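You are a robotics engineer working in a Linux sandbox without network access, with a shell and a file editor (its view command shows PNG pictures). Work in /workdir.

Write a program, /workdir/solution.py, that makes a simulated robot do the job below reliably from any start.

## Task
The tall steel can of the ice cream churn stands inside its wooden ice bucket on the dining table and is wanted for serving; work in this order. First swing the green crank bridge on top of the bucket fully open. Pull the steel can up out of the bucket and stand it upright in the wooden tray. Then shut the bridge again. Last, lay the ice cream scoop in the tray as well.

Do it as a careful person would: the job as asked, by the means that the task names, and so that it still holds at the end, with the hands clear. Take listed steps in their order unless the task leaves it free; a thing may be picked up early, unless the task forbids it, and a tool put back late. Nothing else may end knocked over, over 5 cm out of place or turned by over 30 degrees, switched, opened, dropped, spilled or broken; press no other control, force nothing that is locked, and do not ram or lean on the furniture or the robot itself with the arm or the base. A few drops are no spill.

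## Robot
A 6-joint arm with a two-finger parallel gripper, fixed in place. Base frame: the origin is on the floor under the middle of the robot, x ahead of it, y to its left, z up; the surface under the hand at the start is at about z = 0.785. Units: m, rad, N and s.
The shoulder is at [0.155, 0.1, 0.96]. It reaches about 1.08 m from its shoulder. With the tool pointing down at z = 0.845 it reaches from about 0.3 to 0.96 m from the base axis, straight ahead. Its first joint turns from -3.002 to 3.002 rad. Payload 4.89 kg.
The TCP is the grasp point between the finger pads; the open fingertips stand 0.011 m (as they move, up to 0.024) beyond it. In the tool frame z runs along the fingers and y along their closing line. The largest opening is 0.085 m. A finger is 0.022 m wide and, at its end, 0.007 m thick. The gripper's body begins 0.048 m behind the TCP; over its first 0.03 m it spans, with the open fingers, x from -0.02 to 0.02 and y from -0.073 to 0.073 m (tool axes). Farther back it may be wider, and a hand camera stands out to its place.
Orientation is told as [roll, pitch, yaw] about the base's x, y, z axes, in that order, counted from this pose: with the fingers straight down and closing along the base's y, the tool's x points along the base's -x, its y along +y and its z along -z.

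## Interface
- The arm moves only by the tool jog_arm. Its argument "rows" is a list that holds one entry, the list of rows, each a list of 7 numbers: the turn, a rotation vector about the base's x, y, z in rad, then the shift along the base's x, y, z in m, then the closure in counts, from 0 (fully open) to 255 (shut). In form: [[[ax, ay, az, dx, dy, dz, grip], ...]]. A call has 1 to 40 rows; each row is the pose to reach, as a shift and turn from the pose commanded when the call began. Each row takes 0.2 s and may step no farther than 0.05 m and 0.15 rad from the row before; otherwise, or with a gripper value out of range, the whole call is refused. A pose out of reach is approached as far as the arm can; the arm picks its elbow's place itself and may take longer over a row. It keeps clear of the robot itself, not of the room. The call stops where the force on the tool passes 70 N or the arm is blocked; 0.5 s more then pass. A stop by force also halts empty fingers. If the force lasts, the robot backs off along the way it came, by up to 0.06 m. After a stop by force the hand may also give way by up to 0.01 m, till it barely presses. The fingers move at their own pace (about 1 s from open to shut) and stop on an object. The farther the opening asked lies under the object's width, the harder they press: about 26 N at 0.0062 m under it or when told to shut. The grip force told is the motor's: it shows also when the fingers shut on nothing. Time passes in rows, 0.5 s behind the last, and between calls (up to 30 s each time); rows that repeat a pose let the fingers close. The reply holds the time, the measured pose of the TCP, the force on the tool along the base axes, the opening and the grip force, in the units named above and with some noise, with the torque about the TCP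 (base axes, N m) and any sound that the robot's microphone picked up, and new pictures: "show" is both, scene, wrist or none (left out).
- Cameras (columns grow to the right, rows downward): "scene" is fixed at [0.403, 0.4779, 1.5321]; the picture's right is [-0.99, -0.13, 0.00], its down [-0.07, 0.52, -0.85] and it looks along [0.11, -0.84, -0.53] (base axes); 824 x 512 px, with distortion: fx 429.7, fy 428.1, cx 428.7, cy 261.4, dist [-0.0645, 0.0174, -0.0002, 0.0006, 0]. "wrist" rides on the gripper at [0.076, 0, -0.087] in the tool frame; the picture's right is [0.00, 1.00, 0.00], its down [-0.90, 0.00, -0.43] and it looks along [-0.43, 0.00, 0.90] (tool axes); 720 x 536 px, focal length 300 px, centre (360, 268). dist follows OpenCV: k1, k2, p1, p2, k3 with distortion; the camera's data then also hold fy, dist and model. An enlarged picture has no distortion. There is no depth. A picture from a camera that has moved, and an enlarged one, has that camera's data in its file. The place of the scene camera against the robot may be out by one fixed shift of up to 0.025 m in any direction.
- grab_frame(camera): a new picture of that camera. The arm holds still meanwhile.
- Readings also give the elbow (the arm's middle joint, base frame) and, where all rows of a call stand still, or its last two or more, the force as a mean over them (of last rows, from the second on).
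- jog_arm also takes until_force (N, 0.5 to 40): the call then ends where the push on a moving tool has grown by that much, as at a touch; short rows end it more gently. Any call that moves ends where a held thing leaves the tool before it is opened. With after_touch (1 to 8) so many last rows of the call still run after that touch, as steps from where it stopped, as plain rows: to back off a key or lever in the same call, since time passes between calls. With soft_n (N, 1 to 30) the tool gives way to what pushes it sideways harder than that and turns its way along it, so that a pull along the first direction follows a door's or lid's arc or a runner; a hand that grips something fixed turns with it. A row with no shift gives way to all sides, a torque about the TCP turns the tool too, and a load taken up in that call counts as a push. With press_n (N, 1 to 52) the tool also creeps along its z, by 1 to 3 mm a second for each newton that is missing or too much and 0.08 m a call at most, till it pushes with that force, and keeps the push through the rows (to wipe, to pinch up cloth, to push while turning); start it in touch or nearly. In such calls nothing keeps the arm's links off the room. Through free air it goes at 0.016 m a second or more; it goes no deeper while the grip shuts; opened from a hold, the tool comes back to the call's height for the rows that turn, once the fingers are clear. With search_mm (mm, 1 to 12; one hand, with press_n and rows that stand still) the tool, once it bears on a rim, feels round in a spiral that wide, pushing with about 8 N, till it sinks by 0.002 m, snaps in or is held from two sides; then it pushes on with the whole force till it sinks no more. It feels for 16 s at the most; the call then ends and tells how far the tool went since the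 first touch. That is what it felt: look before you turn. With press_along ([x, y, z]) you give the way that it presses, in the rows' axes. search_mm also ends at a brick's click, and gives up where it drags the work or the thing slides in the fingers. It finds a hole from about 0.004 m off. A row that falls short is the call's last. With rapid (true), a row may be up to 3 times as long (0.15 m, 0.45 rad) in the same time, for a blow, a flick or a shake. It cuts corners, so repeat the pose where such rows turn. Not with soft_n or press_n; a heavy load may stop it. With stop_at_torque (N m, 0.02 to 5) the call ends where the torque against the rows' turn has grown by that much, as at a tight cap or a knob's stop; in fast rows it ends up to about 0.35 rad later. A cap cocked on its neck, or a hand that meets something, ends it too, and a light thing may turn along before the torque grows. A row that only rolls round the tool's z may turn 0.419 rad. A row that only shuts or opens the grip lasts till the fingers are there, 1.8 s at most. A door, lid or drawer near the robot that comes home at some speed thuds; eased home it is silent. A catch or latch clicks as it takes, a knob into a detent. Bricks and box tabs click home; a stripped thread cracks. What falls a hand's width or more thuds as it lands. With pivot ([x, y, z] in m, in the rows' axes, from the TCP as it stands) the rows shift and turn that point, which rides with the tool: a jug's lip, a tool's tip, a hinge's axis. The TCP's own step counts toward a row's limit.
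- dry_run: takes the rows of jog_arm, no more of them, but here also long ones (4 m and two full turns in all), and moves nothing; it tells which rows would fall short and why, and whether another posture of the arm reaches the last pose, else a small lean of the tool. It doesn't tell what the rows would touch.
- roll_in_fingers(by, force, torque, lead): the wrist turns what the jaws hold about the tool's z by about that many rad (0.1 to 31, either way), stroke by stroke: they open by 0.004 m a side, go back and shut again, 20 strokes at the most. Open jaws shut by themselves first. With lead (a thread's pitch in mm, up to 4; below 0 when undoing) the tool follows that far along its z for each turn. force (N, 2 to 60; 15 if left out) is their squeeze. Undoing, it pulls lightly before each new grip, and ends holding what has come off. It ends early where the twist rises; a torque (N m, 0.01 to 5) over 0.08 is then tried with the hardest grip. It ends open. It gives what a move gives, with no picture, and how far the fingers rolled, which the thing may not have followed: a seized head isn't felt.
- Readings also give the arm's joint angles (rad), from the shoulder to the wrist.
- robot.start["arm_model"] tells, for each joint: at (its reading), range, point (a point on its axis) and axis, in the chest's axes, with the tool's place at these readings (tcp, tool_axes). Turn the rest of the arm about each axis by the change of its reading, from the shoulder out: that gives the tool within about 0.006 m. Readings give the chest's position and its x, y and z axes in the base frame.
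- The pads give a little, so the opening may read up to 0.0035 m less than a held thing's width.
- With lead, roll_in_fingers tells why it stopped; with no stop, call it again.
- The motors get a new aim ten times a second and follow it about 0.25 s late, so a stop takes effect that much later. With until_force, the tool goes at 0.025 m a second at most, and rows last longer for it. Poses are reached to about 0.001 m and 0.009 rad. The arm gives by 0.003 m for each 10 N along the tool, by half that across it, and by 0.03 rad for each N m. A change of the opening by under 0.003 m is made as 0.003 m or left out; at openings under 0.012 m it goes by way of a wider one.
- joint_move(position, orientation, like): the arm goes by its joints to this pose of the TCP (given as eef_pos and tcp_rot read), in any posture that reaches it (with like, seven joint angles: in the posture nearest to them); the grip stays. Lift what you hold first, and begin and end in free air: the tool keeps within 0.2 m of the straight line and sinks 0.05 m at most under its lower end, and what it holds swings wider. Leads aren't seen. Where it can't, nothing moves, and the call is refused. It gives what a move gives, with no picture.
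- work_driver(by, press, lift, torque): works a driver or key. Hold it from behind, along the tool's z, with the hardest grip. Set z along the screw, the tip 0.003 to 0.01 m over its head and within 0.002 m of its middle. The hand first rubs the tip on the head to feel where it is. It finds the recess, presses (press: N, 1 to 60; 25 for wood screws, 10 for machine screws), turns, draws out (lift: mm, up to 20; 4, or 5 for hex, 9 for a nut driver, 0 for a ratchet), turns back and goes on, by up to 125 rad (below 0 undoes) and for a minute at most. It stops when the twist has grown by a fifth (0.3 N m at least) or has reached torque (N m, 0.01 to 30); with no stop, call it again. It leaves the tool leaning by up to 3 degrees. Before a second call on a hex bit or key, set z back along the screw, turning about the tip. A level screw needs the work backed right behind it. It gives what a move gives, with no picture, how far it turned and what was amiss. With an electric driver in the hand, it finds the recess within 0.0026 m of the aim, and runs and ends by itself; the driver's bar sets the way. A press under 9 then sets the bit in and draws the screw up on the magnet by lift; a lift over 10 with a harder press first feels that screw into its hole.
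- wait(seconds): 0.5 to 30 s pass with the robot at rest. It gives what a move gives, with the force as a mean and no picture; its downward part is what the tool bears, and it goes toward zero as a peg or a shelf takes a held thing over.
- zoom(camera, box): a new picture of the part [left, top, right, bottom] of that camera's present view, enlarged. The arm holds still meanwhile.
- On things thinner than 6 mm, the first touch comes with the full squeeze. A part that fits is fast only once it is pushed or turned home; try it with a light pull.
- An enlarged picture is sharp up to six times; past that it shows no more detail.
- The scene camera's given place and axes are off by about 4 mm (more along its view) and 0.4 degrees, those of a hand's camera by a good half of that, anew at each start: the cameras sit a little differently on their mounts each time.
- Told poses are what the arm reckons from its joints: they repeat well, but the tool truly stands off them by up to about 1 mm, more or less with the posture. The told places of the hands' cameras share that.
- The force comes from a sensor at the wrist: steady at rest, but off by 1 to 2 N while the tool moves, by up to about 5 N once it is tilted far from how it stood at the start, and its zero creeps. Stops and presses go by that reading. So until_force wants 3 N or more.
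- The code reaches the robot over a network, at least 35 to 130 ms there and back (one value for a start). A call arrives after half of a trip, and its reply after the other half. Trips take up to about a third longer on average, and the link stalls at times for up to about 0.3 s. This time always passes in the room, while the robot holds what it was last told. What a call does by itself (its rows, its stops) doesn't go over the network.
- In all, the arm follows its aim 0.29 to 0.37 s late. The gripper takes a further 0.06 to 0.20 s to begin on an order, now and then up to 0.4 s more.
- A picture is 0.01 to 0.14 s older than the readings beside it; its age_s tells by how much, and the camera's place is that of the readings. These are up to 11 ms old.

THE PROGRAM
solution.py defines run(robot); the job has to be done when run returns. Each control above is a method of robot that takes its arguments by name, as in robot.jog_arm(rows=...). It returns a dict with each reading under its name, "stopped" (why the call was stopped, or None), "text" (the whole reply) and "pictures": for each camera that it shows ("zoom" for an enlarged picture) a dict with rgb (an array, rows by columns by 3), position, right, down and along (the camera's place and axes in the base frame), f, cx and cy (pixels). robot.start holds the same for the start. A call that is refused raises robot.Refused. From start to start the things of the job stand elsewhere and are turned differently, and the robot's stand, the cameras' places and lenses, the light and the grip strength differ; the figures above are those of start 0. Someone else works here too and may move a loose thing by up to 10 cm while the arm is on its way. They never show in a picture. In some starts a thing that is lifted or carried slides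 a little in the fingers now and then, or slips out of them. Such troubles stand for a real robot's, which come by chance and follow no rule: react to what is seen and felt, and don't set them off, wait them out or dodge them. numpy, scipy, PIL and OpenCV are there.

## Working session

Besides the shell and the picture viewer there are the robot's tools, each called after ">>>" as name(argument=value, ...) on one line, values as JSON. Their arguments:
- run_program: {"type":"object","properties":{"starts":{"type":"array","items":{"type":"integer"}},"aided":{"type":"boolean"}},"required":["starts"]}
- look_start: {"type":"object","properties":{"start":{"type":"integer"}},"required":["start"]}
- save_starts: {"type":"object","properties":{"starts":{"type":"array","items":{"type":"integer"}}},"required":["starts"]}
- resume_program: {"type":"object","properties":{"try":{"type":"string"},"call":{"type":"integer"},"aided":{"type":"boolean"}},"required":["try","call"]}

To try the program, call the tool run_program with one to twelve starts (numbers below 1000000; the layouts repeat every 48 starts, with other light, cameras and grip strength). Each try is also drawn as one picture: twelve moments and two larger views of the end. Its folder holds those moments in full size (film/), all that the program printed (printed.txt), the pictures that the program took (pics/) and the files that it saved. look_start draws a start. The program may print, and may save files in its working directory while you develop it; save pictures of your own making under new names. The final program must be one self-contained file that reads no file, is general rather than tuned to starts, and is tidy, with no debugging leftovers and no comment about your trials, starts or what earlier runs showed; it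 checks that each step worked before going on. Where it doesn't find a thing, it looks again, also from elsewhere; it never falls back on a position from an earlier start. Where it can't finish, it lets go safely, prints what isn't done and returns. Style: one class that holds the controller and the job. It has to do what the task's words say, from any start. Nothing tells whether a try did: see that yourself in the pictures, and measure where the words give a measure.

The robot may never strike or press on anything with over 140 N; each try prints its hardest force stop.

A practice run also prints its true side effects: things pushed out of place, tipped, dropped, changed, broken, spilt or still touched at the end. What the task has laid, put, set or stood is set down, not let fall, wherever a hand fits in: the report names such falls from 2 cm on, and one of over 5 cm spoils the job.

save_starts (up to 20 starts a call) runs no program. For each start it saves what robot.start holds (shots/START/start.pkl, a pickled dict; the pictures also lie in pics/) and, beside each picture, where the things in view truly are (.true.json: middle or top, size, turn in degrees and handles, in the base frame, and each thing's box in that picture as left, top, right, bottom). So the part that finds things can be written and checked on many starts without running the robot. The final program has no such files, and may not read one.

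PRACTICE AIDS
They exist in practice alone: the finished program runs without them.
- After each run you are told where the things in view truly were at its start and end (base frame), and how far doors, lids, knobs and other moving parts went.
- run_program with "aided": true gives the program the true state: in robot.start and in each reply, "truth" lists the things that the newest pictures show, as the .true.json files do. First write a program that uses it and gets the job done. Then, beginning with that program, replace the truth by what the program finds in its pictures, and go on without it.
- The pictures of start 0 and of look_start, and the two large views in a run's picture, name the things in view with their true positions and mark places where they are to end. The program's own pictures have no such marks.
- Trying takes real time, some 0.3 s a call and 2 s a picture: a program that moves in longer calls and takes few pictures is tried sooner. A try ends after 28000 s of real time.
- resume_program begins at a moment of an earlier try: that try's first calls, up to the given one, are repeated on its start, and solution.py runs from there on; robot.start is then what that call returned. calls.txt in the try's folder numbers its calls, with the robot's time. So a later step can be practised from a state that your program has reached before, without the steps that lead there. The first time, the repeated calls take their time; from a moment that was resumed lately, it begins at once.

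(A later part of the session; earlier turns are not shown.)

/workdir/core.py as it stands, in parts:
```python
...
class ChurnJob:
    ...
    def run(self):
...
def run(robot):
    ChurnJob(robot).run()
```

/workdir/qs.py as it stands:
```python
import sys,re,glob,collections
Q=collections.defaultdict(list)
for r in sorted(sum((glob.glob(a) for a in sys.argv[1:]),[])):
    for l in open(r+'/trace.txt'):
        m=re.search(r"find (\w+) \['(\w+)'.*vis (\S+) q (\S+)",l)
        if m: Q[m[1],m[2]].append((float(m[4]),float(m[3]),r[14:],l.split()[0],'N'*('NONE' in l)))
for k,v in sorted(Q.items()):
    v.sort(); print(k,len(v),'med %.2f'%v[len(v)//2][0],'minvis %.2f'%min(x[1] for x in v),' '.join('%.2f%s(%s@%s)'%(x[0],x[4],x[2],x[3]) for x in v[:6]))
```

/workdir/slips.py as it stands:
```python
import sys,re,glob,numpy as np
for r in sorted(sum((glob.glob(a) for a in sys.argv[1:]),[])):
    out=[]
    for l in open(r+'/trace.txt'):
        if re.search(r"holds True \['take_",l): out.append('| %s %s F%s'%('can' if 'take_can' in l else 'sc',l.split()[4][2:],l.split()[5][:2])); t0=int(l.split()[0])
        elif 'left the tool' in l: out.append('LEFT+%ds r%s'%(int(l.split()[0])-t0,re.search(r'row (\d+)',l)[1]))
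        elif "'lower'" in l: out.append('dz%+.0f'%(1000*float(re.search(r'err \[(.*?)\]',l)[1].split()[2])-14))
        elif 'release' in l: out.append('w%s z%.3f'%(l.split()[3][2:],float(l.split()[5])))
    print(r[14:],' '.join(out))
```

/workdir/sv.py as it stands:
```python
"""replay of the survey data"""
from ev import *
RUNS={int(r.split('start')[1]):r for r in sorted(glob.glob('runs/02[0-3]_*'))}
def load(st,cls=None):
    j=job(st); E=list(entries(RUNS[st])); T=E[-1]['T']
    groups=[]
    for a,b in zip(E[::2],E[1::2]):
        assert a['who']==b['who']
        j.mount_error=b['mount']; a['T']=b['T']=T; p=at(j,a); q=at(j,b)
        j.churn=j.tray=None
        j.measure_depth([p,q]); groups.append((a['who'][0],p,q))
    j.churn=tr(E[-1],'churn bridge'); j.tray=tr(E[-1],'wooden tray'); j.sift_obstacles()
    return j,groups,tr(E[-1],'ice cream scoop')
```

>>> run_program(starts=[132,133,134,135,136,137,138,139,140,141,142,143])

```text
start 132: the program ran to its end; ended at 334 s after 156 calls; force stops 0; side effects: none; picture: runs/028_start132/film.png
truly, at the start (base frame, m): churn bridge middle [0.43, -0.299, 0.998], turned to -0.0 degrees (shut 0.0, open 105.0); churn can middle [0.43, -0.3, 0.876], turned 180.0 degrees; wooden tray top [0.79, -0.5, 0.794], turned 180.0 degrees; ice cream scoop middle [0.588, -0.017, 0.798], turned 89.0 degrees; churn crank middle [0.43, -0.244, 1.076], turned to 0.0 degrees (shut 0.0, open 360.0)
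truly, at the end (base frame, m): churn bridge middle [0.427, -0.3, 0.998], turned to -0.0 degrees (shut 0.0, open 105.0); churn can middle [0.853, -0.483, 0.876], turned -168.0 degrees; wooden tray top [0.79, -0.5, 0.794], turned 180.0 degrees; ice cream scoop middle [0.717, -0.516, 0.807], turned -61.0 degrees; churn dasher middle [0.853, -0.483, 0.867], turned to -0.2 degrees (shut 0.0, open 360.0); wooden tray middle [0.79, -0.5, 0.805], turned 180.0 degrees; churn crank middle [0.426, -0.246, 1.076], turned to -0.0 degrees (shut 0.0, open 360.0); ice cream churn middle [0.427, -0.307, 0.885], turned -180.0 degrees; orange middle [0.77, -0.877, 0.93], turned 180.0 degrees
truly, parts that move: churn bridge turns from 0 (shut) to 105 (open) degrees: -0 at the start, -0 to 105 on the way, -0 at the end; churn crank turns from 0 (shut) to 360 (open) degrees: 0 at the start, 0 to 0 on the way, -0 at the end; churn dasher turns from 0 (shut) to 360 (open) degrees: 0 at the start, -0.2 to 0 on the way, -0.2 at the end
The job is done.
time 334.1 mount [-3.256  1.093  4.317]

start 133: the program ran to its end; ended at 384 s after 185 calls; force stops 0; side effects: none; picture: runs/028_start133/film.png
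truly, at the start (base frame, m): churn bridge middle [0.48, -0.199, 0.998], turned to -0.0 degrees (shut 0.0, open 105.0); churn can middle [0.48, -0.2, 0.876], turned -180.0 degrees; wooden tray top [0.84, -0.4, 0.794], turned 180.0 degrees; ice cream scoop middle [0.855, 0.044, 0.798], turned -177.0 degrees; churn crank middle [0.48, -0.144, 1.076], turned to 0.0 degrees (shut 0.0, open 360.0)
truly, at the end (base frame, m): churn bridge middle [0.479, -0.199, 0.998], turned to -0.0 degrees (shut 0.0, open 105.0); churn can middle [0.908, -0.378, 0.876], turned 47.0 degrees; wooden tray top [0.84, -0.4, 0.794], turned -180.0 degrees; ice cream scoop middle [0.768, -0.402, 0.807], turned -61.0 degrees; churn dasher middle [0.908, -0.378, 0.867], turned to -1.2 degrees (shut 0.0, open 360.0); churn crank middle [0.478, -0.144, 1.076], turned to 0.0 degrees (shut 0.0, open 360.0); wooden tray middle [0.84, -0.4, 0.805], turned -180.0 degrees; ice cream churn middle [0.479, -0.205, 0.885], turned -180.0 degrees
truly, parts that move: churn bridge turns from 0 (shut) to 105 (open) degrees: -0 at the start, -0 to 105 on the way, -0 at the end; churn crank turns from 0 (shut) to 360 (open) degrees: 0 at the start, 0 to 0 on the way, 0 at the end; churn dasher turns from 0 (shut) to 360 (open) degrees: 0 at the start, -1.2 to 0 on the way, -1.2 at the end
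  136 find can ['take_can', 'serve_can'] NONE  vis 0.42 q 0.34
  136 holds False ['take_can'] 0.02 0.2 [-0.6, 0.2, 0.1]
The job is done.
time 383.8 mount [ 1.419  1.454 -1.856]

start 134: the program ran to its end; ended at 413 s after 193 calls; force stops 0; side effects: none; picture: runs/028_start134/film.png
truly, at the start (base frame, m): churn bridge middle [0.43, -0.299, 0.998], turned to -0.0 degrees (shut 0.0, open 105.0); churn can middle [0.43, -0.3, 0.876], turned 180.0 degrees; wooden tray top [0.79, -0.5, 0.794], turned 180.0 degrees; ice cream scoop middle [0.841, -0.151, 0.798], turned 81.0 degrees; churn crank middle [0.43, -0.244, 1.076], turned to 0.0 degrees (shut 0.0, open 360.0)
truly, at the end (base frame, m): churn bridge middle [0.427, -0.3, 0.998], turned to -0.0 degrees (shut 0.0, open 105.0); churn can middle [0.856, -0.482, 0.876], turned -179.0 degrees; wooden tray top [0.79, -0.5, 0.794], turned 180.0 degrees; ice cream scoop middle [0.712, -0.509, 0.807], turned -120.0 degrees; churn dasher middle [0.856, -0.482, 0.867], turned to -0.0 degrees (shut 0.0, open 360.0); wooden tray middle [0.79, -0.5, 0.805], turned 180.0 degrees; churn crank middle [0.426, -0.245, 1.076], turned to 0.0 degrees (shut 0.0, open 360.0); ice cream churn middle [0.427, -0.306, 0.885], turned -179.0 degrees; orange middle [0.77, -0.877, 0.93], turned 180.0 degrees
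truly, parts that move: churn bridge turns from 0 (shut) to 105 (open) degrees: -0 at the start, -0 to 105 on the way, -0 at the end; churn crank turns from 0 (shut) to 360 (open) degrees: 0 at the start, 0 to 0 on the way, 0 at the end; churn dasher turns from 0 (shut) to 360 (open) degrees: 0 at the start, 0 to 0 on the way, -0 at the end
  303 stop ['carry', 'serve_scoop', 'run'] err [0.1   0.247 0.049] [-0.2, -0.1, 0.0] 0.0 stopped in row 9: the held thing left the tool; the commanded pose is now the measured one
  303 no travel ['carry', 'serve_scoop'] [ 0.719 -0.479  0.906  7.59  -0.2   -0.262]
The scoop slipped out of the fingers.
The job is done.
time 413.2 mount [0.462 1.147 1.53 ]

start 135: the program ran to its end; ended at 324 s after 158 calls; force stops 0; side effects: none; picture: runs/028_start135/film.png
truly, at the start (base frame, m): churn bridge middle [0.43, -0.249, 0.998], turned to -0.0 degrees (shut 0.0, open 105.0); churn can middle [0.43, -0.25, 0.876], turned 180.0 degrees; wooden tray top [0.79, -0.45, 0.794], turned 180.0 degrees; ice cream scoop middle [0.769, -0.208, 0.798], turned 179.0 degrees; churn crank middle [0.43, -0.194, 1.076], turned to 0.0 degrees (shut 0.0, open 360.0)
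truly, at the end (base frame, m): churn bridge middle [0.43, -0.249, 0.998], turned to -0.0 degrees (shut 0.0, open 105.0); churn can middle [0.856, -0.438, 0.876], turned 174.0 degrees; wooden tray top [0.79, -0.45, 0.794], turned 180.0 degrees; ice cream scoop middle [0.722, -0.462, 0.807], turned -60.0 degrees; churn dasher middle [0.856, -0.438, 0.867], turned to 0.5 degrees (shut 0.0, open 360.0); wooden tray middle [0.79, -0.45, 0.805], turned 180.0 degrees; churn crank middle [0.429, -0.195, 1.076], turned to -0.0 degrees (shut 0.0, open 360.0); ice cream churn middle [0.43, -0.256, 0.885], turned -180.0 degrees; orange middle [0.77, -0.827, 0.93], turned 180.0 degrees; orange middle [0.714, -0.863, 0.911], turned 39.0 degrees
truly, parts that move: churn bridge turns from 0 (shut) to 105 (open) degrees: -0 at the start, -0 to 105 on the way, -0 at the end; churn crank turns from 0 (shut) to 360 (open) degrees: 0 at the start, 0 to 0 on the way, -0 at the end; churn dasher turns from 0 (shut) to 360 (open) degrees: 0 at the start, -0.4 to 0.5 on the way, 0.5 at the end
The job is done.
time 324.3 mount [2.044 0.038 1.679]

start 136: the program ran to its end; ended at 388 s after 186 calls; force stops 0; side effects: none; picture: runs/028_start136/film.png
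truly, at the start (base frame, m): churn bridge middle [0.551, 0.34, 0.998], turned to -0.0 degrees (shut 0.0, open 105.0); churn can middle [0.551, 0.34, 0.876], turned -135.0 degrees; wooden tray top [0.947, 0.453, 0.794], turned -135.0 degrees; ice cream scoop middle [0.681, 0.585, 0.798], turned -76.0 degrees; churn crank middle [0.512, 0.379, 1.076], turned to 0.0 degrees (shut 0.0, open 360.0)
truly, at the end (base frame, m): churn bridge middle [0.549, 0.336, 0.998], turned to -0.0 degrees (shut 0.0, open 105.0); churn can middle [0.93, 0.507, 0.876], turned -151.0 degrees; wooden tray top [0.947, 0.453, 0.794], turned -135.0 degrees; ice cream scoop middle [0.943, 0.387, 0.807], turned -164.0 degrees; churn dasher middle [0.93, 0.507, 0.867], turned to 0.1 degrees (shut 0.0, open 360.0); wooden tray middle [0.947, 0.453, 0.805], turned -135.0 degrees; churn crank middle [0.51, 0.375, 1.076], turned to 0.0 degrees (shut 0.0, open 360.0); ice cream churn middle [0.554, 0.332, 0.885], turned -135.0 degrees; orange middle [1.2, 0.173, 0.93], turned -135.0 degrees; orange middle [1.186, 0.107, 0.911], turned 84.0 degrees
truly, parts that move: churn bridge turns from 0 (shut) to 105 (open) degrees: -0 at the start, -0 to 104.9 on the way, -0 at the end; churn crank turns from 0 (shut) to 360 (open) degrees: 0 at the start, 0 to 0 on the way, 0 at the end; churn dasher turns from 0 (shut) to 360 (open) degrees: 0 at the start, 0 to 0.1 on the way, 0.1 at the end
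  129 stop ['feel', 'take_can', 'serve_can'] err [-0.     0.     0.026] [0.0, -1.3, 2.0] 0.0196 stopped in row 11: the force on the tool changed by as much as was asked; the commanded pose now lies on the row's line, as far along as the tool got
  129 holds False ['take_can'] 0.0196 0.0 [0.0, -1.3, 2.0]
The job is done.
time 387.7 mount [-0.076 -2.218  0.709]

start 137: the program ran to its end; ended at 333 s after 165 calls; force stops 0; side effects: none; picture: runs/028_start137/film.png
truly, at the start (base frame, m): churn bridge middle [0.551, 0.34, 0.998], turned to -0.0 degrees (shut 0.0, open 105.0); churn can middle [0.551, 0.34, 0.876], turned -135.0 degrees; wooden tray top [0.947, 0.453, 0.794], turned -135.0 degrees; ice cream scoop middle [0.651, 0.591, 0.798], turned 49.0 degrees
truly, at the end (base frame, m): churn bridge middle [0.556, 0.337, 0.998], turned to -0.0 degrees (shut 0.0, open 105.0); churn can middle [0.909, 0.493, 0.876], turned 1.0 degrees; wooden tray top [0.947, 0.453, 0.794], turned -135.0 degrees; ice cream scoop middle [0.882, 0.39, 0.807], turned 135.0 degrees; churn crank middle [0.518, 0.376, 1.076], turned to 0.0 degrees (shut 0.0, open 360.0); churn dasher middle [0.909, 0.493, 0.867], turned to -0.0 degrees (shut 0.0, open 360.0); ice cream churn middle [0.561, 0.333, 0.885], turned -135.0 degrees; wooden tray middle [0.947, 0.453, 0.805], turned -135.0 degrees
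truly, parts that move: churn bridge turns from 0 (shut) to 105 (open) degrees: -0 at the start, -0 to 105 on the way, -0 at the end; churn crank turns from 0 (shut) to 360 (open) degrees: 0 at the start, 0 to 0 on the way, 0 at the end; churn dasher turns from 0 (shut) to 360 (open) degrees: 0 at the start, 0 to 0 on the way, -0 at the end
The job is done.
time 332.9 mount [ 0.858 -4.008  0.292]

start 138: the program ran to its end; ended at 325 s after 156 calls; force stops 0; side effects: none; picture: runs/028_start138/film.png
truly, at the start (base frame, m): churn bridge middle [0.43, -0.249, 0.998], turned to -0.0 degrees (shut 0.0, open 105.0); churn can middle [0.43, -0.25, 0.876], turned 180.0 degrees; wooden tray top [0.79, -0.45, 0.794], turned 180.0 degrees; ice cream scoop middle [0.837, -0.125, 0.798], turned 9.0 degrees; churn crank middle [0.43, -0.194, 1.076], turned to 0.0 degrees (shut 0.0, open 360.0)
truly, at the end (base frame, m): churn bridge middle [0.429, -0.25, 0.998], turned to -0.0 degrees (shut 0.0, open 105.0); churn can middle [0.856, -0.434, 0.876], turned 174.0 degrees; wooden tray top [0.79, -0.45, 0.794], turned 180.0 degrees; ice cream scoop middle [0.723, -0.451, 0.807], turned 60.0 degrees; churn dasher middle [0.856, -0.434, 0.867], turned to -0.0 degrees (shut 0.0, open 360.0); churn crank middle [0.429, -0.195, 1.076], turned to 0.0 degrees (shut 0.0, open 360.0); wooden tray middle [0.79, -0.45, 0.805], turned 180.0 degrees; ice cream churn middle [0.429, -0.257, 0.885], turned 180.0 degrees
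truly, parts that move: churn bridge turns from 0 (shut) to 105 (open) degrees: -0 at the start, -0 to 105 on the way, -0 at the end; churn crank turns from 0 (shut) to 360 (open) degrees: 0 at the start, 0 to 0 on the way, 0 at the end; churn dasher turns from 0 (shut) to 360 (open) degrees: 0 at the start, -0.1 to 0 on the way, -0 at the end
The job is done.
time 325.2 mount [1.465 1.399 1.781]

start 139: the program ran to its end; ended at 359 s after 176 calls; force stops 0; side effects: none; picture: runs/028_start139/film.png
truly, at the start (base frame, m): churn bridge middle [0.43, -0.249, 0.998], turned to -0.0 degrees (shut 0.0, open 105.0); churn can middle [0.43, -0.25, 0.876], turned 180.0 degrees; wooden tray top [0.79, -0.45, 0.794], turned 180.0 degrees; ice cream scoop middle [0.881, -0.088, 0.798], turned 165.0 degrees; churn crank middle [0.43, -0.194, 1.076], turned to 0.0 degrees (shut 0.0, open 360.0)
truly, at the end (base frame, m): churn bridge middle [0.43, -0.249, 0.998], turned to -0.0 degrees (shut 0.0, open 105.0); churn can middle [0.857, -0.428, 0.876], turned 63.0 degrees; wooden tray top [0.79, -0.45, 0.794], turned 180.0 degrees; ice cream scoop middle [0.716, -0.452, 0.807], turned -121.0 degrees; churn dasher middle [0.857, -0.428, 0.867], turned to -9.0 degrees (shut 0.0, open 360.0); churn crank middle [0.431, -0.195, 1.076], turned to 0.0 degrees (shut 0.0, open 360.0); wooden tray middle [0.79, -0.45, 0.805], turned 180.0 degrees; ice cream churn middle [0.43, -0.256, 0.885], turned 180.0 degrees
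truly, parts that move: churn bridge turns from 0 (shut) to 105 (open) degrees: -0 at the start, -0 to 105 on the way, -0 at the end; churn crank turns from 0 (shut) to 360 (open) degrees: 0 at the start, 0 to 0 on the way, 0 at the end; churn dasher turns from 0 (shut) to 360 (open) degrees: -0 at the start, -9 to -0 on the way, -9 at the end
  123 find can ['take_can', 'serve_can'] NONE  vis 0.35 q 0.18
  123 holds False ['take_can'] 0.0198 0.1 [-0.7, 0.9, 0.6]
The job is done.
time 359.0 mount [ 1.108 -1.934 -0.543]

start 140: the program ran to its end; ended at 334 s after 156 calls; force stops 0; side effects: none; picture: runs/028_start140/film.png
truly, at the start (base frame, m): churn bridge middle [0.43, -0.249, 0.998], turned to -0.0 degrees (shut 0.0, open 105.0); churn can middle [0.43, -0.25, 0.876], turned -180.0 degrees; wooden tray top [0.79, -0.45, 0.794], turned 180.0 degrees; ice cream scoop middle [0.717, -0.102, 0.798], turned 168.0 degrees; churn crank middle [0.43, -0.194, 1.076], turned to 0.0 degrees (shut 0.0, open 360.0)
truly, at the end (base frame, m): churn bridge middle [0.428, -0.249, 0.998], turned to -0.0 degrees (shut 0.0, open 105.0); churn can middle [0.853, -0.472, 0.876], turned 178.0 degrees; wooden tray top [0.79, -0.45, 0.794], turned -180.0 degrees; ice cream scoop middle [0.693, -0.455, 0.807], turned -106.0 degrees; churn crank middle [0.427, -0.194, 1.076], turned to 0.0 degrees (shut 0.0, open 360.0); churn dasher middle [0.853, -0.472, 0.867], turned to 0.2 degrees (shut 0.0, open 360.0); wooden tray middle [0.79, -0.45, 0.805], turned -180.0 degrees; ice cream churn middle [0.428, -0.255, 0.885], turned -179.0 degrees
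truly, parts that move: churn bridge turns from 0 (shut) to 105 (open) degrees: -0 at the start, -0 to 105 on the way, -0 at the end; churn crank turns from 0 (shut) to 360 (open) degrees: 0 at the start, 0 to 0 on the way, 0 at the end; churn dasher turns from 0 (shut) to 360 (open) degrees: 0 at the start, 0 to 0.2 on the way, 0.2 at the end
The job is done.
time 334.0 mount [-0.952 -1.342 -0.865]

start 141: the program ran to its end; ended at 343 s after 158 calls; force stops 0; side effects: none; picture: runs/028_start141/film.png
truly, at the start (base frame, m): churn bridge middle [0.43, -0.249, 0.998], turned to -0.0 degrees (shut 0.0, open 105.0); churn can middle [0.43, -0.25, 0.876], turned 180.0 degrees; wooden tray top [0.79, -0.45, 0.794], turned 180.0 degrees; ice cream scoop middle [0.698, 0.03, 0.798], turned -116.0 degrees; churn crank middle [0.43, -0.194, 1.076], turned to 0.0 degrees (shut 0.0, open 360.0)
truly, at the end (base frame, m): churn bridge middle [0.428, -0.249, 0.998], turned to -0.0 degrees (shut 0.0, open 105.0); churn can middle [0.853, -0.438, 0.876], turned 177.0 degrees; wooden tray top [0.79, -0.45, 0.794], turned 180.0 degrees; ice cream scoop middle [0.716, -0.455, 0.807], turned -61.0 degrees; churn dasher middle [0.853, -0.438, 0.867], turned to 0.1 degrees (shut 0.0, open 360.0); wooden tray middle [0.79, -0.45, 0.805], turned 180.0 degrees; churn crank middle [0.428, -0.194, 1.076], turned to -0.0 degrees (shut 0.0, open 360.0); ice cream churn middle [0.428, -0.256, 0.885], turned -179.0 degrees; orange middle [0.77, -0.827, 0.93], turned 180.0 degrees; orange middle [0.714, -0.863, 0.911], turned 39.0 degrees
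truly, parts that move: churn bridge turns from 0 (shut) to 105 (open) degrees: -0 at the start, -0 to 105 on the way, -0 at the end; churn crank turns from 0 (shut) to 360 (open) degrees: 0 at the start, 0 to 0 on the way, -0 at the end; churn dasher turns from 0 (shut) to 360 (open) degrees: 0 at the start, 0 to 0.2 on the way, 0.1 at the end
The job is done.
time 343.0 mount [ 2.945  0.544 -1.259]

start 142: the program ran to its end; ended at 366 s after 177 calls; force stops 0; side effects: none; picture: runs/028_start142/film.png
truly, at the start (base frame, m): churn bridge middle [0.43, -0.349, 0.998], turned to -0.0 degrees (shut 0.0, open 105.0); churn can middle [0.43, -0.35, 0.876], turned 180.0 degrees; wooden tray top [0.79, -0.55, 0.794], turned 180.0 degrees; ice cream scoop middle [0.675, -0.132, 0.798], turned 156.0 degrees
truly, at the end (base frame, m): churn bridge middle [0.43, -0.349, 0.998], turned to -0.0 degrees (shut 0.0, open 105.0); churn can middle [0.853, -0.58, 0.876], turned -68.0 degrees; wooden tray top [0.79, -0.55, 0.794], turned 180.0 degrees; ice cream scoop middle [0.742, -0.51, 0.807], turned 29.0 degrees; churn dasher middle [0.853, -0.58, 0.867], turned to 0.5 degrees (shut 0.0, open 360.0); churn crank middle [0.431, -0.294, 1.076], turned to 0.0 degrees (shut 0.0, open 360.0); wooden tray middle [0.79, -0.55, 0.805], turned 180.0 degrees; ice cream churn middle [0.43, -0.356, 0.885], turned 180.0 degrees
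truly, parts that move: churn bridge turns from 0 (shut) to 105 (open) degrees: -0 at the start, -0 to 105 on the way, -0 at the end; churn crank turns from 0 (shut) to 360 (open) degrees: 0 at the start, 0 to 0 on the way, 0 at the end; churn dasher turns from 0 (shut) to 360 (open) degrees: 0 at the start, 0 to 0.7 on the way, 0.5 at the end
  130 stop ['feel', 'take_can', 'serve_can'] err [0.    0.    0.024] [1.4, -0.1, 0.8] 0.0204 stopped in row 11: the force on the tool changed by as much as was asked; the commanded pose now lies on the row's line, as far along as the tool got
  130 holds False ['take_can'] 0.0204 0.1 [1.4, -0.1, 0.8]
The job is done.
time 365.8 mount [ 0.067 -1.163 -0.098]

start 143: the program ran to its end; ended at 622 s after 317 calls; force stops 0; side effects: none; picture: runs/028_start143/film.png
truly, at the start (base frame, m): churn bridge middle [0.43, -0.349, 0.998], turned to -0.0 degrees (shut 0.0, open 105.0); churn can middle [0.43, -0.35, 0.876], turned 180.0 degrees; wooden tray top [0.79, -0.55, 0.794], turned 180.0 degrees; ice cream scoop middle [0.899, -0.261, 0.798], turned 0.0 degrees
truly, at the end (base frame, m): churn bridge middle [0.432, -0.349, 0.998], turned to -0.0 degrees (shut 0.0, open 105.0); churn can middle [0.861, -0.493, 0.876], turned 47.0 degrees; wooden tray top [0.79, -0.55, 0.794], turned 180.0 degrees; ice cream scoop middle [0.698, -0.549, 0.807], turned -105.0 degrees; churn crank middle [0.433, -0.294, 1.076], turned to -0.0 degrees (shut 0.0, open 360.0); churn dasher middle [0.861, -0.493, 0.867], turned to 0.4 degrees (shut 0.0, open 360.0); wooden tray middle [0.79, -0.55, 0.805], turned 180.0 degrees; ice cream churn middle [0.432, -0.355, 0.885], turned 179.0 degrees
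truly, parts that move: churn bridge turns from 0 (shut) to 105 (open) degrees: -0 at the start, -0 to 105 on the way, -0 at the end; churn crank turns from 0 (shut) to 360 (open) degrees: 0 at the start, 0 to 0 on the way, -0 at the end; churn dasher turns from 0 (shut) to 360 (open) degrees: -0 at the start, -0.1 to 0.4 on the way, 0.4 at the end
  294 stop ['carry', 'serve_scoop', 'run'] err [0.131 0.252 0.087] [-0.2, 0.2, -0.3] 0.0 stopped in row 5: the held thing left the tool; the commanded pose is now the measured one
  294 no travel ['carry', 'serve_scoop'] [ 0.709 -0.532  0.901  5.241  0.078  0.   ]
The scoop slipped out of the fingers.
  326 find scoop ['sight_scoop', 'locate_scoop'] NONE  vis 2.00 q 0.62
  353 stop ['take_scoop', 'serve_scoop', 'run'] err [0. 0. 0.] [-0.2, 0.8, 0.5] 0.0 stopped in row 8: the held thing left the tool; the commanded pose is now the measured one
The scoop slipped out of the fingers.
  384 find scoop ['sight_scoop', 'locate_scoop'] NONE  vis 2.00 q 0.48
  415 find scoop ['take_scoop', 'serve_scoop'] NONE  vis 0.74 q 0.40
  415 holds False ['take_scoop'] 0.0461 0.0 [-0.3, 0.7, 0.8]
  463 find scoop ['take_scoop', 'serve_scoop'] NONE  vis 0.52 q 0.44
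  463 holds False ['take_scoop'] 0.0461 0.1 [-0.2, 0.4, 1.1]
  513 stop ['take_scoop', 'serve_scoop', 'run'] err [-0. -0. -0.] [-0.6, 0.4, -0.6] 0.0 stopped in row 9: the held thing left the tool; the commanded pose is now the measured one
The scoop slipped out of the fingers.
The job is done.
time 622.1 mount [1.429 1.53  4.487]
```

```bash
cd /workdir; python slips.py 'runs/028_*'; python qs.py 'runs/028_*'; grep -v route runs/028_start143/trace.txt | awk '$1>=270' | cut -c1-200
```

```text
132 | can 0065 F30 dz+0 w0065 z0.957 | sc 0277 F29 dz+7 w0277 z0.827
133 | can 0049 F25 dz+1 w0041 z0.959 | sc 0267 F28 dz+0 w0264 z0.819
134 | can 0063 F35 dz+0 w0063 z0.958 | sc 0269 F35 LEFT+6s r9 w0 z0.954 | sc 0275 F36 dz+0 w0275 z0.824
135 | can 0052 F25 dz+0 w0052 z0.958 | sc 0272 F27 dz+6 w0272 z0.826
136 | can 0068 F33 dz-1 w0068 z0.955 | sc 026 F33 dz+1 w026 z0.828
137 | can 0056 F30 dz+0 w0056 z0.956 | sc 0269 F32 dz+1 w0269 z0.824
138 | can 0061 F36 dz+0 w0061 z0.958 | sc 0277 F36 dz+1 w0274 z0.825
139 | can 0046 F25 dz-1 w0046 z0.957 | sc 0274 F27 dz+0 w0274 z0.824
140 | can 0046 F36 dz+1 w0046 z0.959 | sc 0277 F39 dz+2 w0277 z0.824
141 | can 0041 F23 dz+1 w0041 z0.958 | sc 0265 F25 dz+0 w0265 z0.819
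142 | can 0055 F19 dz+6 w0043 z0.963 | sc 0269 F20 dz+1 w0264 z0.821
143 | can 0038 F29 dz+0 w0038 z0.958 | sc 0275 F32 LEFT+5s r5 w0 z0.988 | sc 0275 F32 LEFT+1s r8 w0 z0.915 | sc 0282 F32 LEFT+2s r9 w0 z0.915 | sc 0275 F32 dz+5 w0275 z0.825
('bar', 'locate_bridge') 72 med 0.88 minvis 1.95 0.59(139@221) 0.59(139@221) 0.64(139@90) 0.67(139@90) 0.73(134@96) 0.75(135@175)
('bar', 'locate_churn') 12 med 0.75 minvis 2.00 0.73(138@33) 0.73(139@31) 0.74(135@32) 0.74(137@39) 0.74(141@33) 0.75(132@33)
('bar', 'survey') 24 med 0.84 minvis 0.60 0.79(139@0) 0.81(135@0) 0.81(139@22) 0.81(141@24) 0.82(141@0) 0.82(134@25)
('bar', 'swing_bridge') 24 med 0.85 minvis 0.80 0.46(140@54) 0.47(136@58) 0.48(138@54) 0.49(132@54) 0.49(135@50) 0.50(137@58)
('can', 'locate_can') 58 med 0.97 minvis 2.00 0.92(132@175) 0.92(132@254) 0.92(138@172) 0.92(138@318) 0.93(139@352) 0.93(141@178)
('can', 'take_can') 30 med 0.97 minvis 0.35 0.18N(139@123) 0.34N(133@136) 0.90(139@117) 0.92(133@177) 0.92(135@124) 0.92(138@128)
('fingertips', 'calibrate') 12 med 0.96 minvis 3.00 0.80(142@9) 0.85(143@9) 0.88(137@8) 0.93(132@9) 0.93(133@8) 0.96(134@10)
('scoop', 'sight_scoop') 44 med 0.92 minvis 2.00 0.48N(143@384) 0.62N(143@326) 0.67(143@444) 0.69(143@492) 0.71(143@545) 0.75(137@265)
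('scoop', 'survey') 12 med 0.86 minvis 2.00 0.79(135@32) 0.80(137@39) 0.82(143@32) 0.82(132@33) 0.84(133@40) 0.85(139@31)
('scoop', 'take_scoop') 36 med 0.81 minvis 0.48 0.40N(143@415) 0.44N(143@463) 0.55(143@567) 0.59(143@287) 0.60(143@349) 0.66(137@281)
('tray', 'locate_tray') 58 med 0.99 minvis 1.50 0.83(143@173) 0.86(142@209) 0.87(142@284) 0.88(140@318) 0.89(140@249) 0.91(143@428)
('tray', 'survey') 12 med 0.95 minvis 2.50 0.86(136@39) 0.87(137@39) 0.93(142@33) 0.93(143@32) 0.93(133@40) 0.95(132@33)
  271 find scoop ['sight_scoop', 'locate_scoop'] [ 0.9   -0.262 -0.011  0.   ]  vis 2.00 q 0.79
  281 find scoop ['take_scoop', 'serve_scoop'] [ 0.895 -0.263 -0.006  0.   ]  vis 0.87 q 0.73
  287 find scoop ['take_scoop', 'serve_scoop'] [ 0.9   -0.262 -0.009  0.   ]  vis 0.63 q 0.59
  289 holds True ['take_scoop'] 0.0275 32.6 [-0.5, 0.2, 0.3]
  291 holds True ['carry'] 0.0275 32.5 [-0.2, 0.3, -1.6]
  294 stop ['carry', 'serve_scoop', 'run'] err [0.131 0.252 0.087] [-0.2, 0.2, -0.3] 0.0 stopped in row 5: the held thing left the tool; the commanded pose is now the measured one
  294 no travel ['carry', 'serve_scoop'] [ 0.709 -0.532  0.901  5.241  0.078  0.   ]
  294 holds False ['carry'] 0.0 26.7 [-0.2, 0.2, -0.3]
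  294 holds False ['carry'] 0.0 26.7 [-0.2, 0.2, -0.3]
  294 release width 0.0 z 0.9875 [-0.2, 0.2, -0.3]
  310 find tray ['locate_tray', 'serve_can'] [ 0.793 -0.55   0.009  0.   ]  vis 1.96 q 0.94
  318 find can ['locate_can', 'serve_can'] [ 0.865 -0.496  0.877 -0.002]  vis 2.00 q 0.97
  326 find scoop ['sight_scoop', 'locate_scoop'] NONE  vis 2.00 q 0.62
  334 find scoop ['sight_scoop', 'locate_scoop'] [ 0.815 -0.276 -0.023  0.   ]  vis 2.00 q 0.76
  343 find scoop ['take_scoop', 'serve_scoop'] [ 0.81  -0.276 -0.026  0.   ]  vis 0.87 q 0.77
  349 find scoop ['take_scoop', 'serve_scoop'] [ 0.814 -0.274 -0.02   0.   ]  vis 0.63 q 0.60
  352 holds True ['take_scoop'] 0.0275 32.8 [0.2, 0.7, 0.7]
  353 stop ['take_scoop', 'serve_scoop', 'run'] err [0. 0. 0.] [-0.2, 0.8, 0.5] 0.0 stopped in row 8: the held thing left the tool; the commanded pose is now the measured one
  353 holds False ['carry'] 0.0 23.7 [-0.2, 0.8, 0.5]
  353 holds False ['carry'] 0.0 23.7 [-0.2, 0.8, 0.5]
  353 release width 0.0 z 0.9149 [-0.2, 0.8, 0.5]
  368 find tray ['locate_tray', 'serve_can'] [ 0.793 -0.551  0.005  0.   ]  vis 1.96 q 0.94
  376 find can ['locate_can', 'serve_can'] [ 0.865 -0.496  0.877 -0.003]  vis 2.00 q 0.95
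  384 find scoop ['sight_scoop', 'locate_scoop'] NONE  vis 2.00 q 0.48
  392 find scoop ['sight_scoop', 'locate_scoop'] [ 0.803 -0.286  0.076  0.   ]  vis 2.00 q 0.80
  409 find scoop ['take_scoop', 'serve_scoop'] [ 0.802 -0.284  0.056  0.   ]  vis 0.85 q 0.70
  415 find scoop ['take_scoop', 'serve_scoop'] NONE  vis 0.74 q 0.40
  415 holds False ['take_scoop'] 0.0461 0.0 [-0.3, 0.7, 0.8]
  428 find tray ['locate_tray', 'serve_can'] [ 0.793 -0.549 -0.001  0.   ]  vis 1.58 q 0.91
  435 find can ['locate_can', 'serve_can'] [ 0.865 -0.494  0.877 -0.004]  vis 2.00 q 0.98
  444 find scoop ['sight_scoop', 'locate_scoop'] [ 0.805 -0.284  0.04   0.   ]  vis 2.00 q 0.67
  457 find scoop ['take_scoop', 'serve_scoop'] [ 0.8   -0.287  0.06   0.   ]  vis 0.89 q 0.76
  463 find scoop ['take_scoop', 'serve_scoop'] NONE  vis 0.52 q 0.44
  463 holds False ['take_scoop'] 0.0461 0.1 [-0.2, 0.4, 1.1]
  477 find tray ['locate_tray', 'serve_can'] [ 0.793 -0.551  0.002  0.   ]  vis 1.96 q 0.94
  484 find can ['locate_can', 'serve_can'] [ 0.864 -0.496  0.877 -0.003]  vis 2.00 q 0.97
  492 find scoop ['sight_scoop', 'locate_scoop'] [ 0.805 -0.286  0.038  0.   ]  vis 2.00 q 0.69
  503 find scoop ['take_scoop', 'serve_scoop'] [ 0.797 -0.287  0.063  0.   ]  vis 0.85 q 0.82
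  508 find scoop ['take_scoop', 'serve_scoop'] [ 0.803 -0.286  0.06   0.   ]  vis 0.67 q 0.79
  511 holds True ['take_scoop'] 0.0282 32.3 [-0.5, 0.5, 0.0]
  513 stop ['take_scoop', 'serve_scoop', 'run'] err [-0. -0. -0.] [-0.6, 0.4, -0.6] 0.0 stopped in row 9: the held thing left the tool; the commanded pose is now the measured one
  513 holds False ['carry'] 0.0 12.1 [-0.6, 0.4, -0.6]
  513 holds False ['carry'] 0.0 12.1 [-0.6, 0.4, -0.6]
  513 release width 0.0 z 0.9153 [-0.6, 0.4, -0.6]
  529 find tray ['locate_tray', 'serve_can'] [ 0.793 -0.55   0.008  0.   ]  vis 1.96 q 0.94
  536 find can ['locate_can', 'serve_can'] [ 0.864 -0.496  0.877 -0.002]  vis 2.00 q 0.96
  545 find scoop ['sight_scoop', 'locate_scoop'] [ 0.788 -0.285 -0.155  0.   ]  vis 2.00 q 0.71
  561 find scoop ['take_scoop', 'serve_scoop'] [ 0.788 -0.283 -0.131  0.   ]  vis 1.00 q 0.76
  567 find scoop ['take_scoop', 'serve_scoop'] [ 0.785 -0.292 -0.2    0.   ]  vis 0.72 q 0.55
  569 holds True ['take_scoop'] 0.0275 32.8 [-0.8, 0.8, 0.4]
  572 holds True ['carry'] 0.0275 32.0 [-0.4, 0.6, -1.6]
  593 stop ['feel', 'lower', 'carry'] err [0.    0.    0.019] [0.2, 0.1, 0.6] 0.0275 stopped in row 15: the force on the tool changed by as much as was asked; the commanded pose now lies on the row's 
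  593 release width 0.0275 z 0.8252 [0.2, 0.1, 0.6]
  607 find tray ['locate_tray', 'serve_can'] [ 0.793 -0.55   0.003  0.   ]  vis 1.96 q 0.93
  614 find can ['locate_can', 'serve_can'] [ 0.864 -0.496  0.877 -0.003]  vis 2.00 q 0.97
  622 find scoop ['sight_scoop', 'locate_scoop'] [ 0.701 -0.55  -1.829  0.   ]  vis 2.00 q 0.98
```

View /workdir/runs/028_start143/film.png

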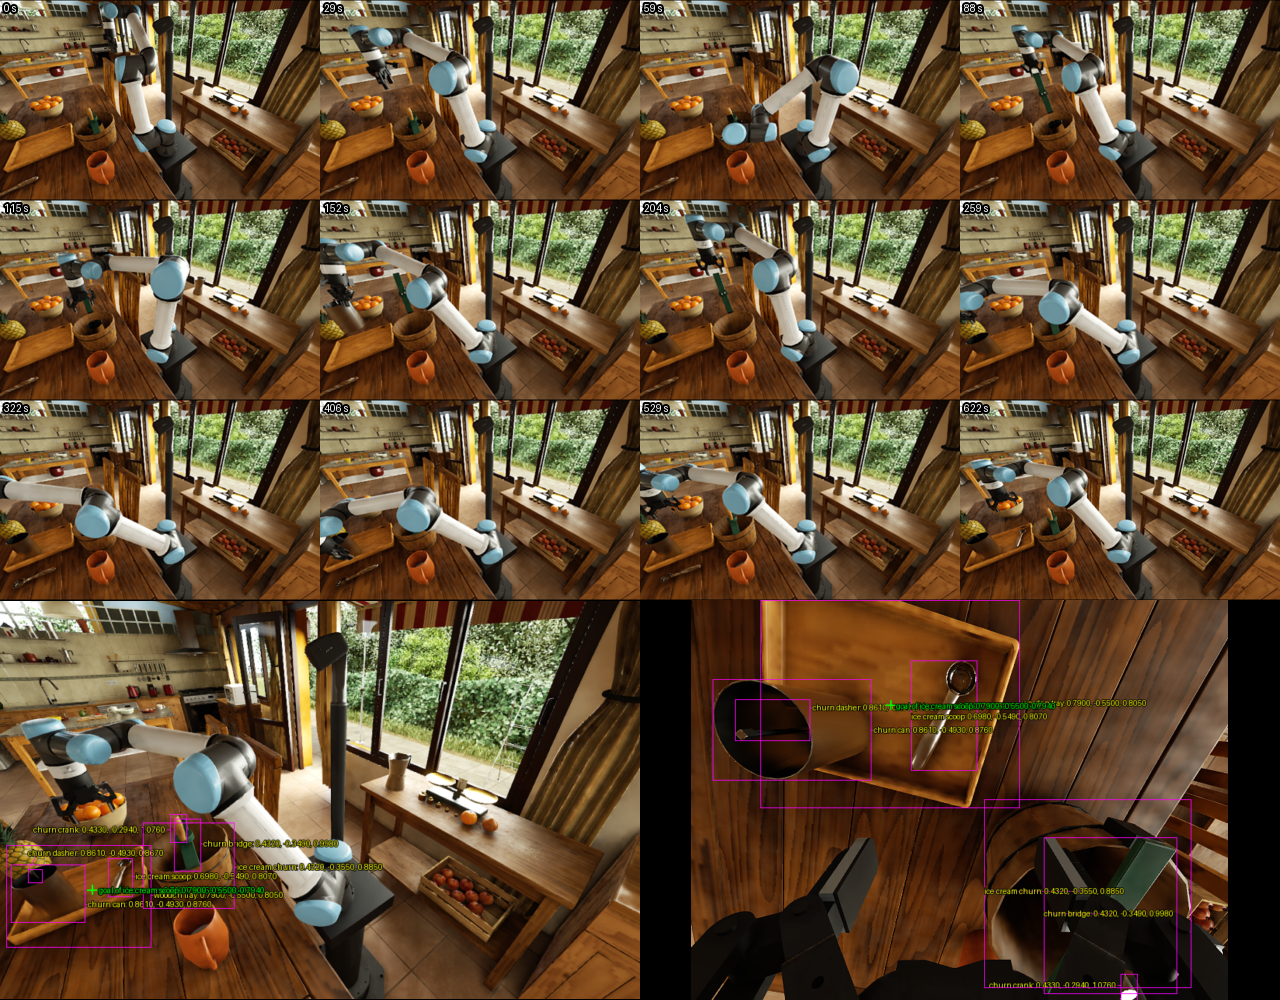

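```bash
cd /workdir && cat logs.py; cat mont.py; ls runs/028_start143/pics | grep png | tail -60 | tr '\n' ' '; python - <<'E'
import pickle
L=pickle.load(open('runs/028_start143/log.pkl','rb'))
for i,e in enumerate(L):
    if e['time']>265: print(i,round(e['time']),e['who'],e['pose'].round(3))
E
```

```text
import pickle,glob,json,numpy as np,dev,os
np.set_printoptions(precision=3,suppress=True,linewidth=200)
def entries(run,want=None):
    L=pickle.load(open(f'{run}/log.pkl','rb'))
    fs=sorted(glob.glob(f'{run}/pics/*_wrist.json'))[1:]
    for l,f in zip(L,fs):
        l['file']=f[:-5]
        if want and not want(l): continue
        l['pic']=dev.load(f[:-5]); assert np.abs(l['pic']['position']-l['pos']).max()<1e-3,(f,l['pos'])
        yield l
def tr(l,n):
    t=l['T'].get(n)
    if t is None: return None
    if n=='churn bridge':
        h=np.arctan2(t['axis'][0],-t['axis'][1]); return np.r_[t['pivot'][0]+0.14*np.cos(h),t['pivot'][1]+0.14*np.sin(h),h]
    return np.r_[t.get('centre',t.get('top'))[:2],np.radians(t['yaw'])]
import sys,cv2,numpy as np
out=sys.argv[1]; n=int(sys.argv[2]); w=int(sys.argv[3]); fs=sys.argv[4:]
ims=[]
for f in fs:
    im=cv2.imread(f); im=cv2.resize(im,(w,int(im.shape[0]*w/im.shape[1])),interpolation=cv2.INTER_AREA)
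    cv2.putText(im,f[-32:],(3,12),0,0.4,(0,255,255),1); ims.append(im)
H=max(i.shape[0] for i in ims)
ims=[np.pad(i,((0,H-i.shape[0]),(0,0),(0,0))) for i in ims]
while len(ims)%n: ims.append(ims[0]*0)
cv2.imwrite(out,np.vstack([np.hstack(ims[i:i+n]) for i in range(0,len(ims),n)]))
142_wrist.png 145_wrist.png 148_wrist.png 150_wrist.png 154_wrist.png 156_wrist.png 159_wrist.png 161_wrist.png 167_wrist.png 170_wrist.png 183_wrist.png 185_wrist.png 188_wrist.png 190_wrist.png 194_wrist.png 196_wrist.png 199_wrist.png 201_wrist.png 207_wrist.png 210_wrist.png 218_wrist.png 220_wrist.png 223_wrist.png 225_wrist.png 229_wrist.png 231_wrist.png 234_wrist.png 236_wrist.png 244_wrist.png 247_wrist.png 252_wrist.png 254_wrist.png 258_wrist.png 260_wrist.png 263_wrist.png 265_wrist.png 271_wrist.png 274_wrist.png 279_wrist.png 281_wrist.png 285_wrist.png 287_wrist.png 290_wrist.png 292_wrist.png 298_wrist.png 301_wrist.png 310_wrist.png 312_wrist.png 316_wrist.png 318_wrist.png 321_wrist.png 323_wrist.png 331_wrist.png 334_wrist.png 350_wrist.png 352_wrist.png 355_wrist.png 357_wrist.png 360_wrist.png 363_wrist.png 32 268 ['look_at', 'sight_scoop', 'locate_scoop'] [ 0.87  -0.149  1.098  2.094  0.     0.25 ]
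33 271 ['look_at', 'sight_scoop', 'locate_scoop'] [ 0.818 -0.179  1.098  2.094  0.     0.25 ]
34 281 ['take_scoop', 'serve_scoop', 'run'] [ 0.878 -0.26   0.933 -0.011 -0.122  0.   ]
35 287 ['take_scoop', 'serve_scoop', 'run'] [ 0.873 -0.261  0.813 -0.006 -0.122  0.   ]
36 308 ['look_at', 'locate_tray', 'serve_can'] [ 0.792 -0.431  1.128  1.833  0.     0.25 ]
37 310 ['look_at', 'locate_tray', 'serve_can'] [ 0.734 -0.447  1.128  1.833  0.     0.25 ]
38 315 ['look_at', 'locate_can', 'serve_can'] [ 0.833 -0.38   1.118  2.094  0.     0.4  ]
39 318 ['look_at', 'locate_can', 'serve_can'] [ 0.781 -0.41   1.118  2.094  0.     0.4  ]
40 323 ['look_at', 'sight_scoop', 'locate_scoop'] [ 0.854 -0.21   1.111  2.094  0.     0.1  ]
41 326 ['look_at', 'sight_scoop', 'locate_scoop'] [ 0.802 -0.24   1.111  2.094  0.     0.1  ]
42 331 ['look_at', 'sight_scoop', 'locate_scoop'] [ 0.8   -0.117  1.07   2.094  0.     0.45 ]
43 334 ['look_at', 'sight_scoop', 'locate_scoop'] [ 0.748 -0.147  1.07   2.094  0.     0.45 ]
44 343 ['take_scoop', 'serve_scoop', 'run'] [ 0.798 -0.273  0.935 -0.023 -0.122  0.262]
45 349 ['take_scoop', 'serve_scoop', 'run'] [ 0.792 -0.273  0.815 -0.026 -0.122  0.262]
46 366 ['look_at', 'locate_tray', 'serve_can'] [ 0.792 -0.432  1.128  1.833  0.     0.25 ]
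47 368 ['look_at', 'locate_tray', 'serve_can'] [ 0.734 -0.447  1.128  1.833  0.     0.25 ]
48 373 ['look_at', 'locate_can', 'serve_can'] [ 0.833 -0.38   1.118  2.094  0.     0.4  ]
49 376 ['look_at', 'locate_can', 'serve_can'] [ 0.781 -0.41   1.118  2.094  0.     0.4  ]
50 382 ['look_at', 'sight_scoop', 'locate_scoop'] [ 0.802 -0.207  1.111  2.094  0.     0.1  ]
51 384 ['look_at', 'sight_scoop', 'locate_scoop'] [ 0.75  -0.237  1.111  2.094  0.     0.1  ]
52 389 ['look_at', 'sight_scoop', 'locate_scoop'] [ 0.748 -0.113  1.07   2.094  0.     0.45 ]
53 392 ['look_at', 'sight_scoop', 'locate_scoop'] [ 0.696 -0.143  1.07   2.094  0.     0.45 ]
54 409 ['take_scoop', 'serve_scoop', 'run'] [ 0.785 -0.285  0.935 -3.066  0.122 -0.262]
55 415 ['take_scoop', 'serve_scoop', 'run'] [ 0.784 -0.283  0.815 -3.085  0.122 -0.262]
56 425 ['look_at', 'locate_tray', 'serve_can'] [ 0.678 -0.521  1.128 -3.142  0.     0.25 ]
57 428 ['look_at', 'locate_tray', 'serve_can'] [ 0.678 -0.581  1.128 -3.142  0.     0.25 ]
58 433 ['look_at', 'locate_can', 'serve_can'] [ 0.784 -0.444  1.133 -3.403  0.     0.25 ]
59 435 ['look_at', 'locate_can', 'serve_can'] [ 0.769 -0.501  1.133 -3.403  0.     0.25 ]
60 441 ['look_at', 'sight_scoop', 'locate_scoop'] [ 0.75  -0.241  1.111 -3.403  0.     0.1  ]
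61 444 ['look_at', 'sight_scoop', 'locate_scoop'] [ 0.734 -0.299  1.111 -3.403  0.     0.1  ]
62 457 ['take_scoop', 'serve_scoop', 'run'] [ 0.781 -0.283  0.935  0.04  -0.122  0.524]
63 463 ['take_scoop', 'serve_scoop', 'run'] [ 0.775 -0.286  0.815  0.06  -0.122  0.524]
64 474 ['look_at', 'locate_tray', 'serve_can'] [ 0.792 -0.43   1.128  1.833  0.     0.25 ]
65 477 ['look_at', 'locate_tray', 'serve_can'] [ 0.734 -0.445  1.128  1.833  0.     0.25 ]
66 482 ['look_at', 'locate_can', 'serve_can'] [ 0.832 -0.378  1.118  2.094  0.     0.4  ]
67 484 ['look_at', 'locate_can', 'serve_can'] [ 0.78  -0.408  1.118  2.094  0.     0.4  ]
68 490 ['look_at', 'sight_scoop', 'locate_scoop'] [ 0.8   -0.215  1.111  2.094  0.     0.1  ]
69 492 ['look_at', 'sight_scoop', 'locate_scoop'] [ 0.748 -0.245  1.111  2.094  0.     0.1  ]
70 503 ['take_scoop', 'serve_scoop', 'run'] [ 0.777 -0.283  0.936  0.038 -0.244  0.   ]
71 508 ['take_scoop', 'serve_scoop', 'run'] [ 0.769 -0.284  0.816  0.063 -0.244  0.   ]
72 527 ['look_at', 'locate_tray', 'serve_can'] [ 0.792 -0.432  1.128  1.833  0.     0.25 ]
73 529 ['look_at', 'locate_tray', 'serve_can'] [ 0.734 -0.447  1.128  1.833  0.     0.25 ]
74 534 ['look_at', 'locate_can', 'serve_can'] [ 0.832 -0.38   1.118  2.094  0.     0.4  ]
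75 536 ['look_at', 'locate_can', 'serve_can'] [ 0.78  -0.41   1.118  2.094  0.     0.4  ]
76 542 ['look_at', 'sight_scoop', 'locate_scoop'] [ 0.789 -0.218  1.111  2.094  0.     0.1  ]
77 545 ['look_at', 'sight_scoop', 'locate_scoop'] [ 0.737 -0.248  1.111  2.094  0.     0.1  ]
78 561 ['take_scoop', 'serve_scoop', 'run'] [ 0.761 -0.276  0.936 -3.297  0.244  0.   ]
79 567 ['take_scoop', 'serve_scoop', 'run'] [ 0.76  -0.275  0.816 -3.273  0.244  0.   ]
80 604 ['look_at', 'locate_tray', 'serve_can'] [ 0.792 -0.431  1.128  1.833  0.     0.25 ]
81 607 ['look_at', 'locate_tray', 'serve_can'] [ 0.734 -0.447  1.128  1.833  0.     0.25 ]
82 612 ['look_at', 'locate_can', 'serve_can'] [ 0.832 -0.38   1.118  2.094  0.     0.4  ]
83 614 ['look_at', 'locate_can', 'serve_can'] [ 0.78  -0.41   1.118  2.094  0.     0.4  ]
84 620 ['look_at', 'sight_scoop', 'locate_scoop'] [ 0.71  -0.479  1.111  1.833  0.     0.1  ]
85 622 ['look_at', 'sight_scoop', 'locate_scoop'] [ 0.652 -0.495  1.111  1.833  0.     0.1  ]
```

```bash
cd /workdir && cat dev.py | head -60; cat t30.py; python - <<'E'
import glob,subprocess
fs=sorted(glob.glob('runs/028_start143/pics/*_wrist.png'))[1:]
subprocess.run(['python','mont.py','m143.png','3','520']+[fs[i] for i in (35,41,45,51,53,54,55,63,79)])
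E
```

```text
import json,pickle,numpy as np,cv2
def load(path):
    c=json.load(open(path+'.json'))
    for k in ('position','right','down','along'): c[k]=np.array(c[k])
    c['rgb']=cv2.imread(path+'.png')[:,:,::-1].copy()
    return c
def truth(s):
    T={}
    for c in ('scene','wrist'):
        for t in json.load(open(f'shots/{s%48}/pics/000_{c}.true.json'))['things']: T.setdefault(t['name'],t)
    return T
def frame(s):
    T=truth(s); b=T['churn bridge']
    h=np.array(b['handles'][0])-b['pivot']; a=np.round(np.arctan2(h[1],h[0])/(np.pi/4))*np.pi/4
    u=np.array([np.cos(a),np.sin(a),0]); v=np.array([u[1],-u[0],0])
    o=np.array(T['churn can']['centre'])*[1,1,0]
    return o,np.array([v,u,[0,0,1]])   # world = o + (v,u,z)@M
def proj(c,P):
    d=np.asarray(P)-c['position']; z=d@c['along']; x=d@c['right']/z; y=d@c['down']/z
    if 'dist' in c:
        k1,k2,p1,p2,k3=c['dist']; r=x*x+y*y; g=1+k1*r+k2*r*r+k3*r**3
        x,y=x*g+2*p1*x*y+p2*(r+2*x*x),y*g+p1*(r+2*y*y)+2*p2*x*y
    return np.stack([c['f']*x+c['cx'],c.get('fy',c['f'])*y+c['cy']],-1)
def ray(c,px):
    x=(px[0]-c['cx'])/c['f']; y=(px[1]-c['cy'])/c.get('fy',c['f'])
    if 'dist' in c:
        x,y=cv2.undistortPoints(np.array([[[x,y]]],float),np.eye(3),np.array(c['dist'],float))[0,0]
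    d=c['along']+x*c['right']+y*c['down']; return d/np.linalg.norm(d)
def tri(obs):
    A=np.zeros((3,3));b=np.zeros(3)
    for o,d in obs:
        M=np.eye(3)-np.outer(d,d);A+=M;b+=M@o
    p=np.linalg.solve(A,b)
    return p,[np.linalg.norm(np.cross(p-o,d)) for o,d in obs]
def cray(s,c,px):
    o,M=frame(s); return M@(c['position']-o),M@ray(c,px)
def rect(s,c,z,v0,v1,u0,u1,res,grid=0.05,gam=0.7):
    o,M=frame(s)
    vv,uu=np.meshgrid(np.arange(v0,v1,res),np.arange(u0,u1,res),indexing='ij')
    P=o+np.stack([vv,uu,vv*0+z],-1)@M
    q=proj(c,P).astype(np.float32)
    im=cv2.remap(c['rgb'][:,:,::-1],q[...,0],q[...,1],cv2.INTER_CUBIC)
    im=(255*(im/255.)**gam).astype(np.uint8)
    if grid:
        ov=im.copy()
        for u in np.arange(np.ceil(u0/grid),u1/grid)*grid:
            x=int(round((u-u0)/res)); cv2.line(ov,(x,0),(x,9999),(255,255,0),1); cv2.putText(im,'%.2f'%u,(x+2,12),0,0.4,(255,255,255));cv2.putText(ov,'%.2f'%u,(x+2,12),0,0.4,(255,255,255))
        for v in np.arange(np.ceil(v0/grid),v1/grid)*grid:
            y=int(round((v-v0)/res)); cv2.line(ov,(0,y),(9999,y),(255,255,0),1); cv2.putText(im,'%.2f'%v,(2,y-2),0,0.4,(255,255,255));cv2.putText(ov,'%.2f'%v,(2,y-2),0,0.4,(255,255,255))
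        im=cv2.addWeighted(im,0.65,ov,0.35,0)
    return im
from sv import *
for st in map(int,sys.argv[1:]):
    st+=48
    j,G,true=load(st); V=[p for w,p,q in G if w=='look_over'][1:]; C=[p for w,p,q in G if w=='look_at'][:1]; out=[]; tray=j.tray
    for P in (V[:2],V[:3]+C,V[:3]+C):
        t=time.time(); got=j.find_anywhere(P,'tray'); vis,q,best=j.quality
        ok=np.hypot(*(best[:2]-tray[:2]))<0.015 and got is not None
        out.append('%s q%.2f v%.1f %.1fs'%('ok ' if ok else 'BAD',q,vis,time.time()-t))
    print(st,' | '.join(out),flush=True)
```

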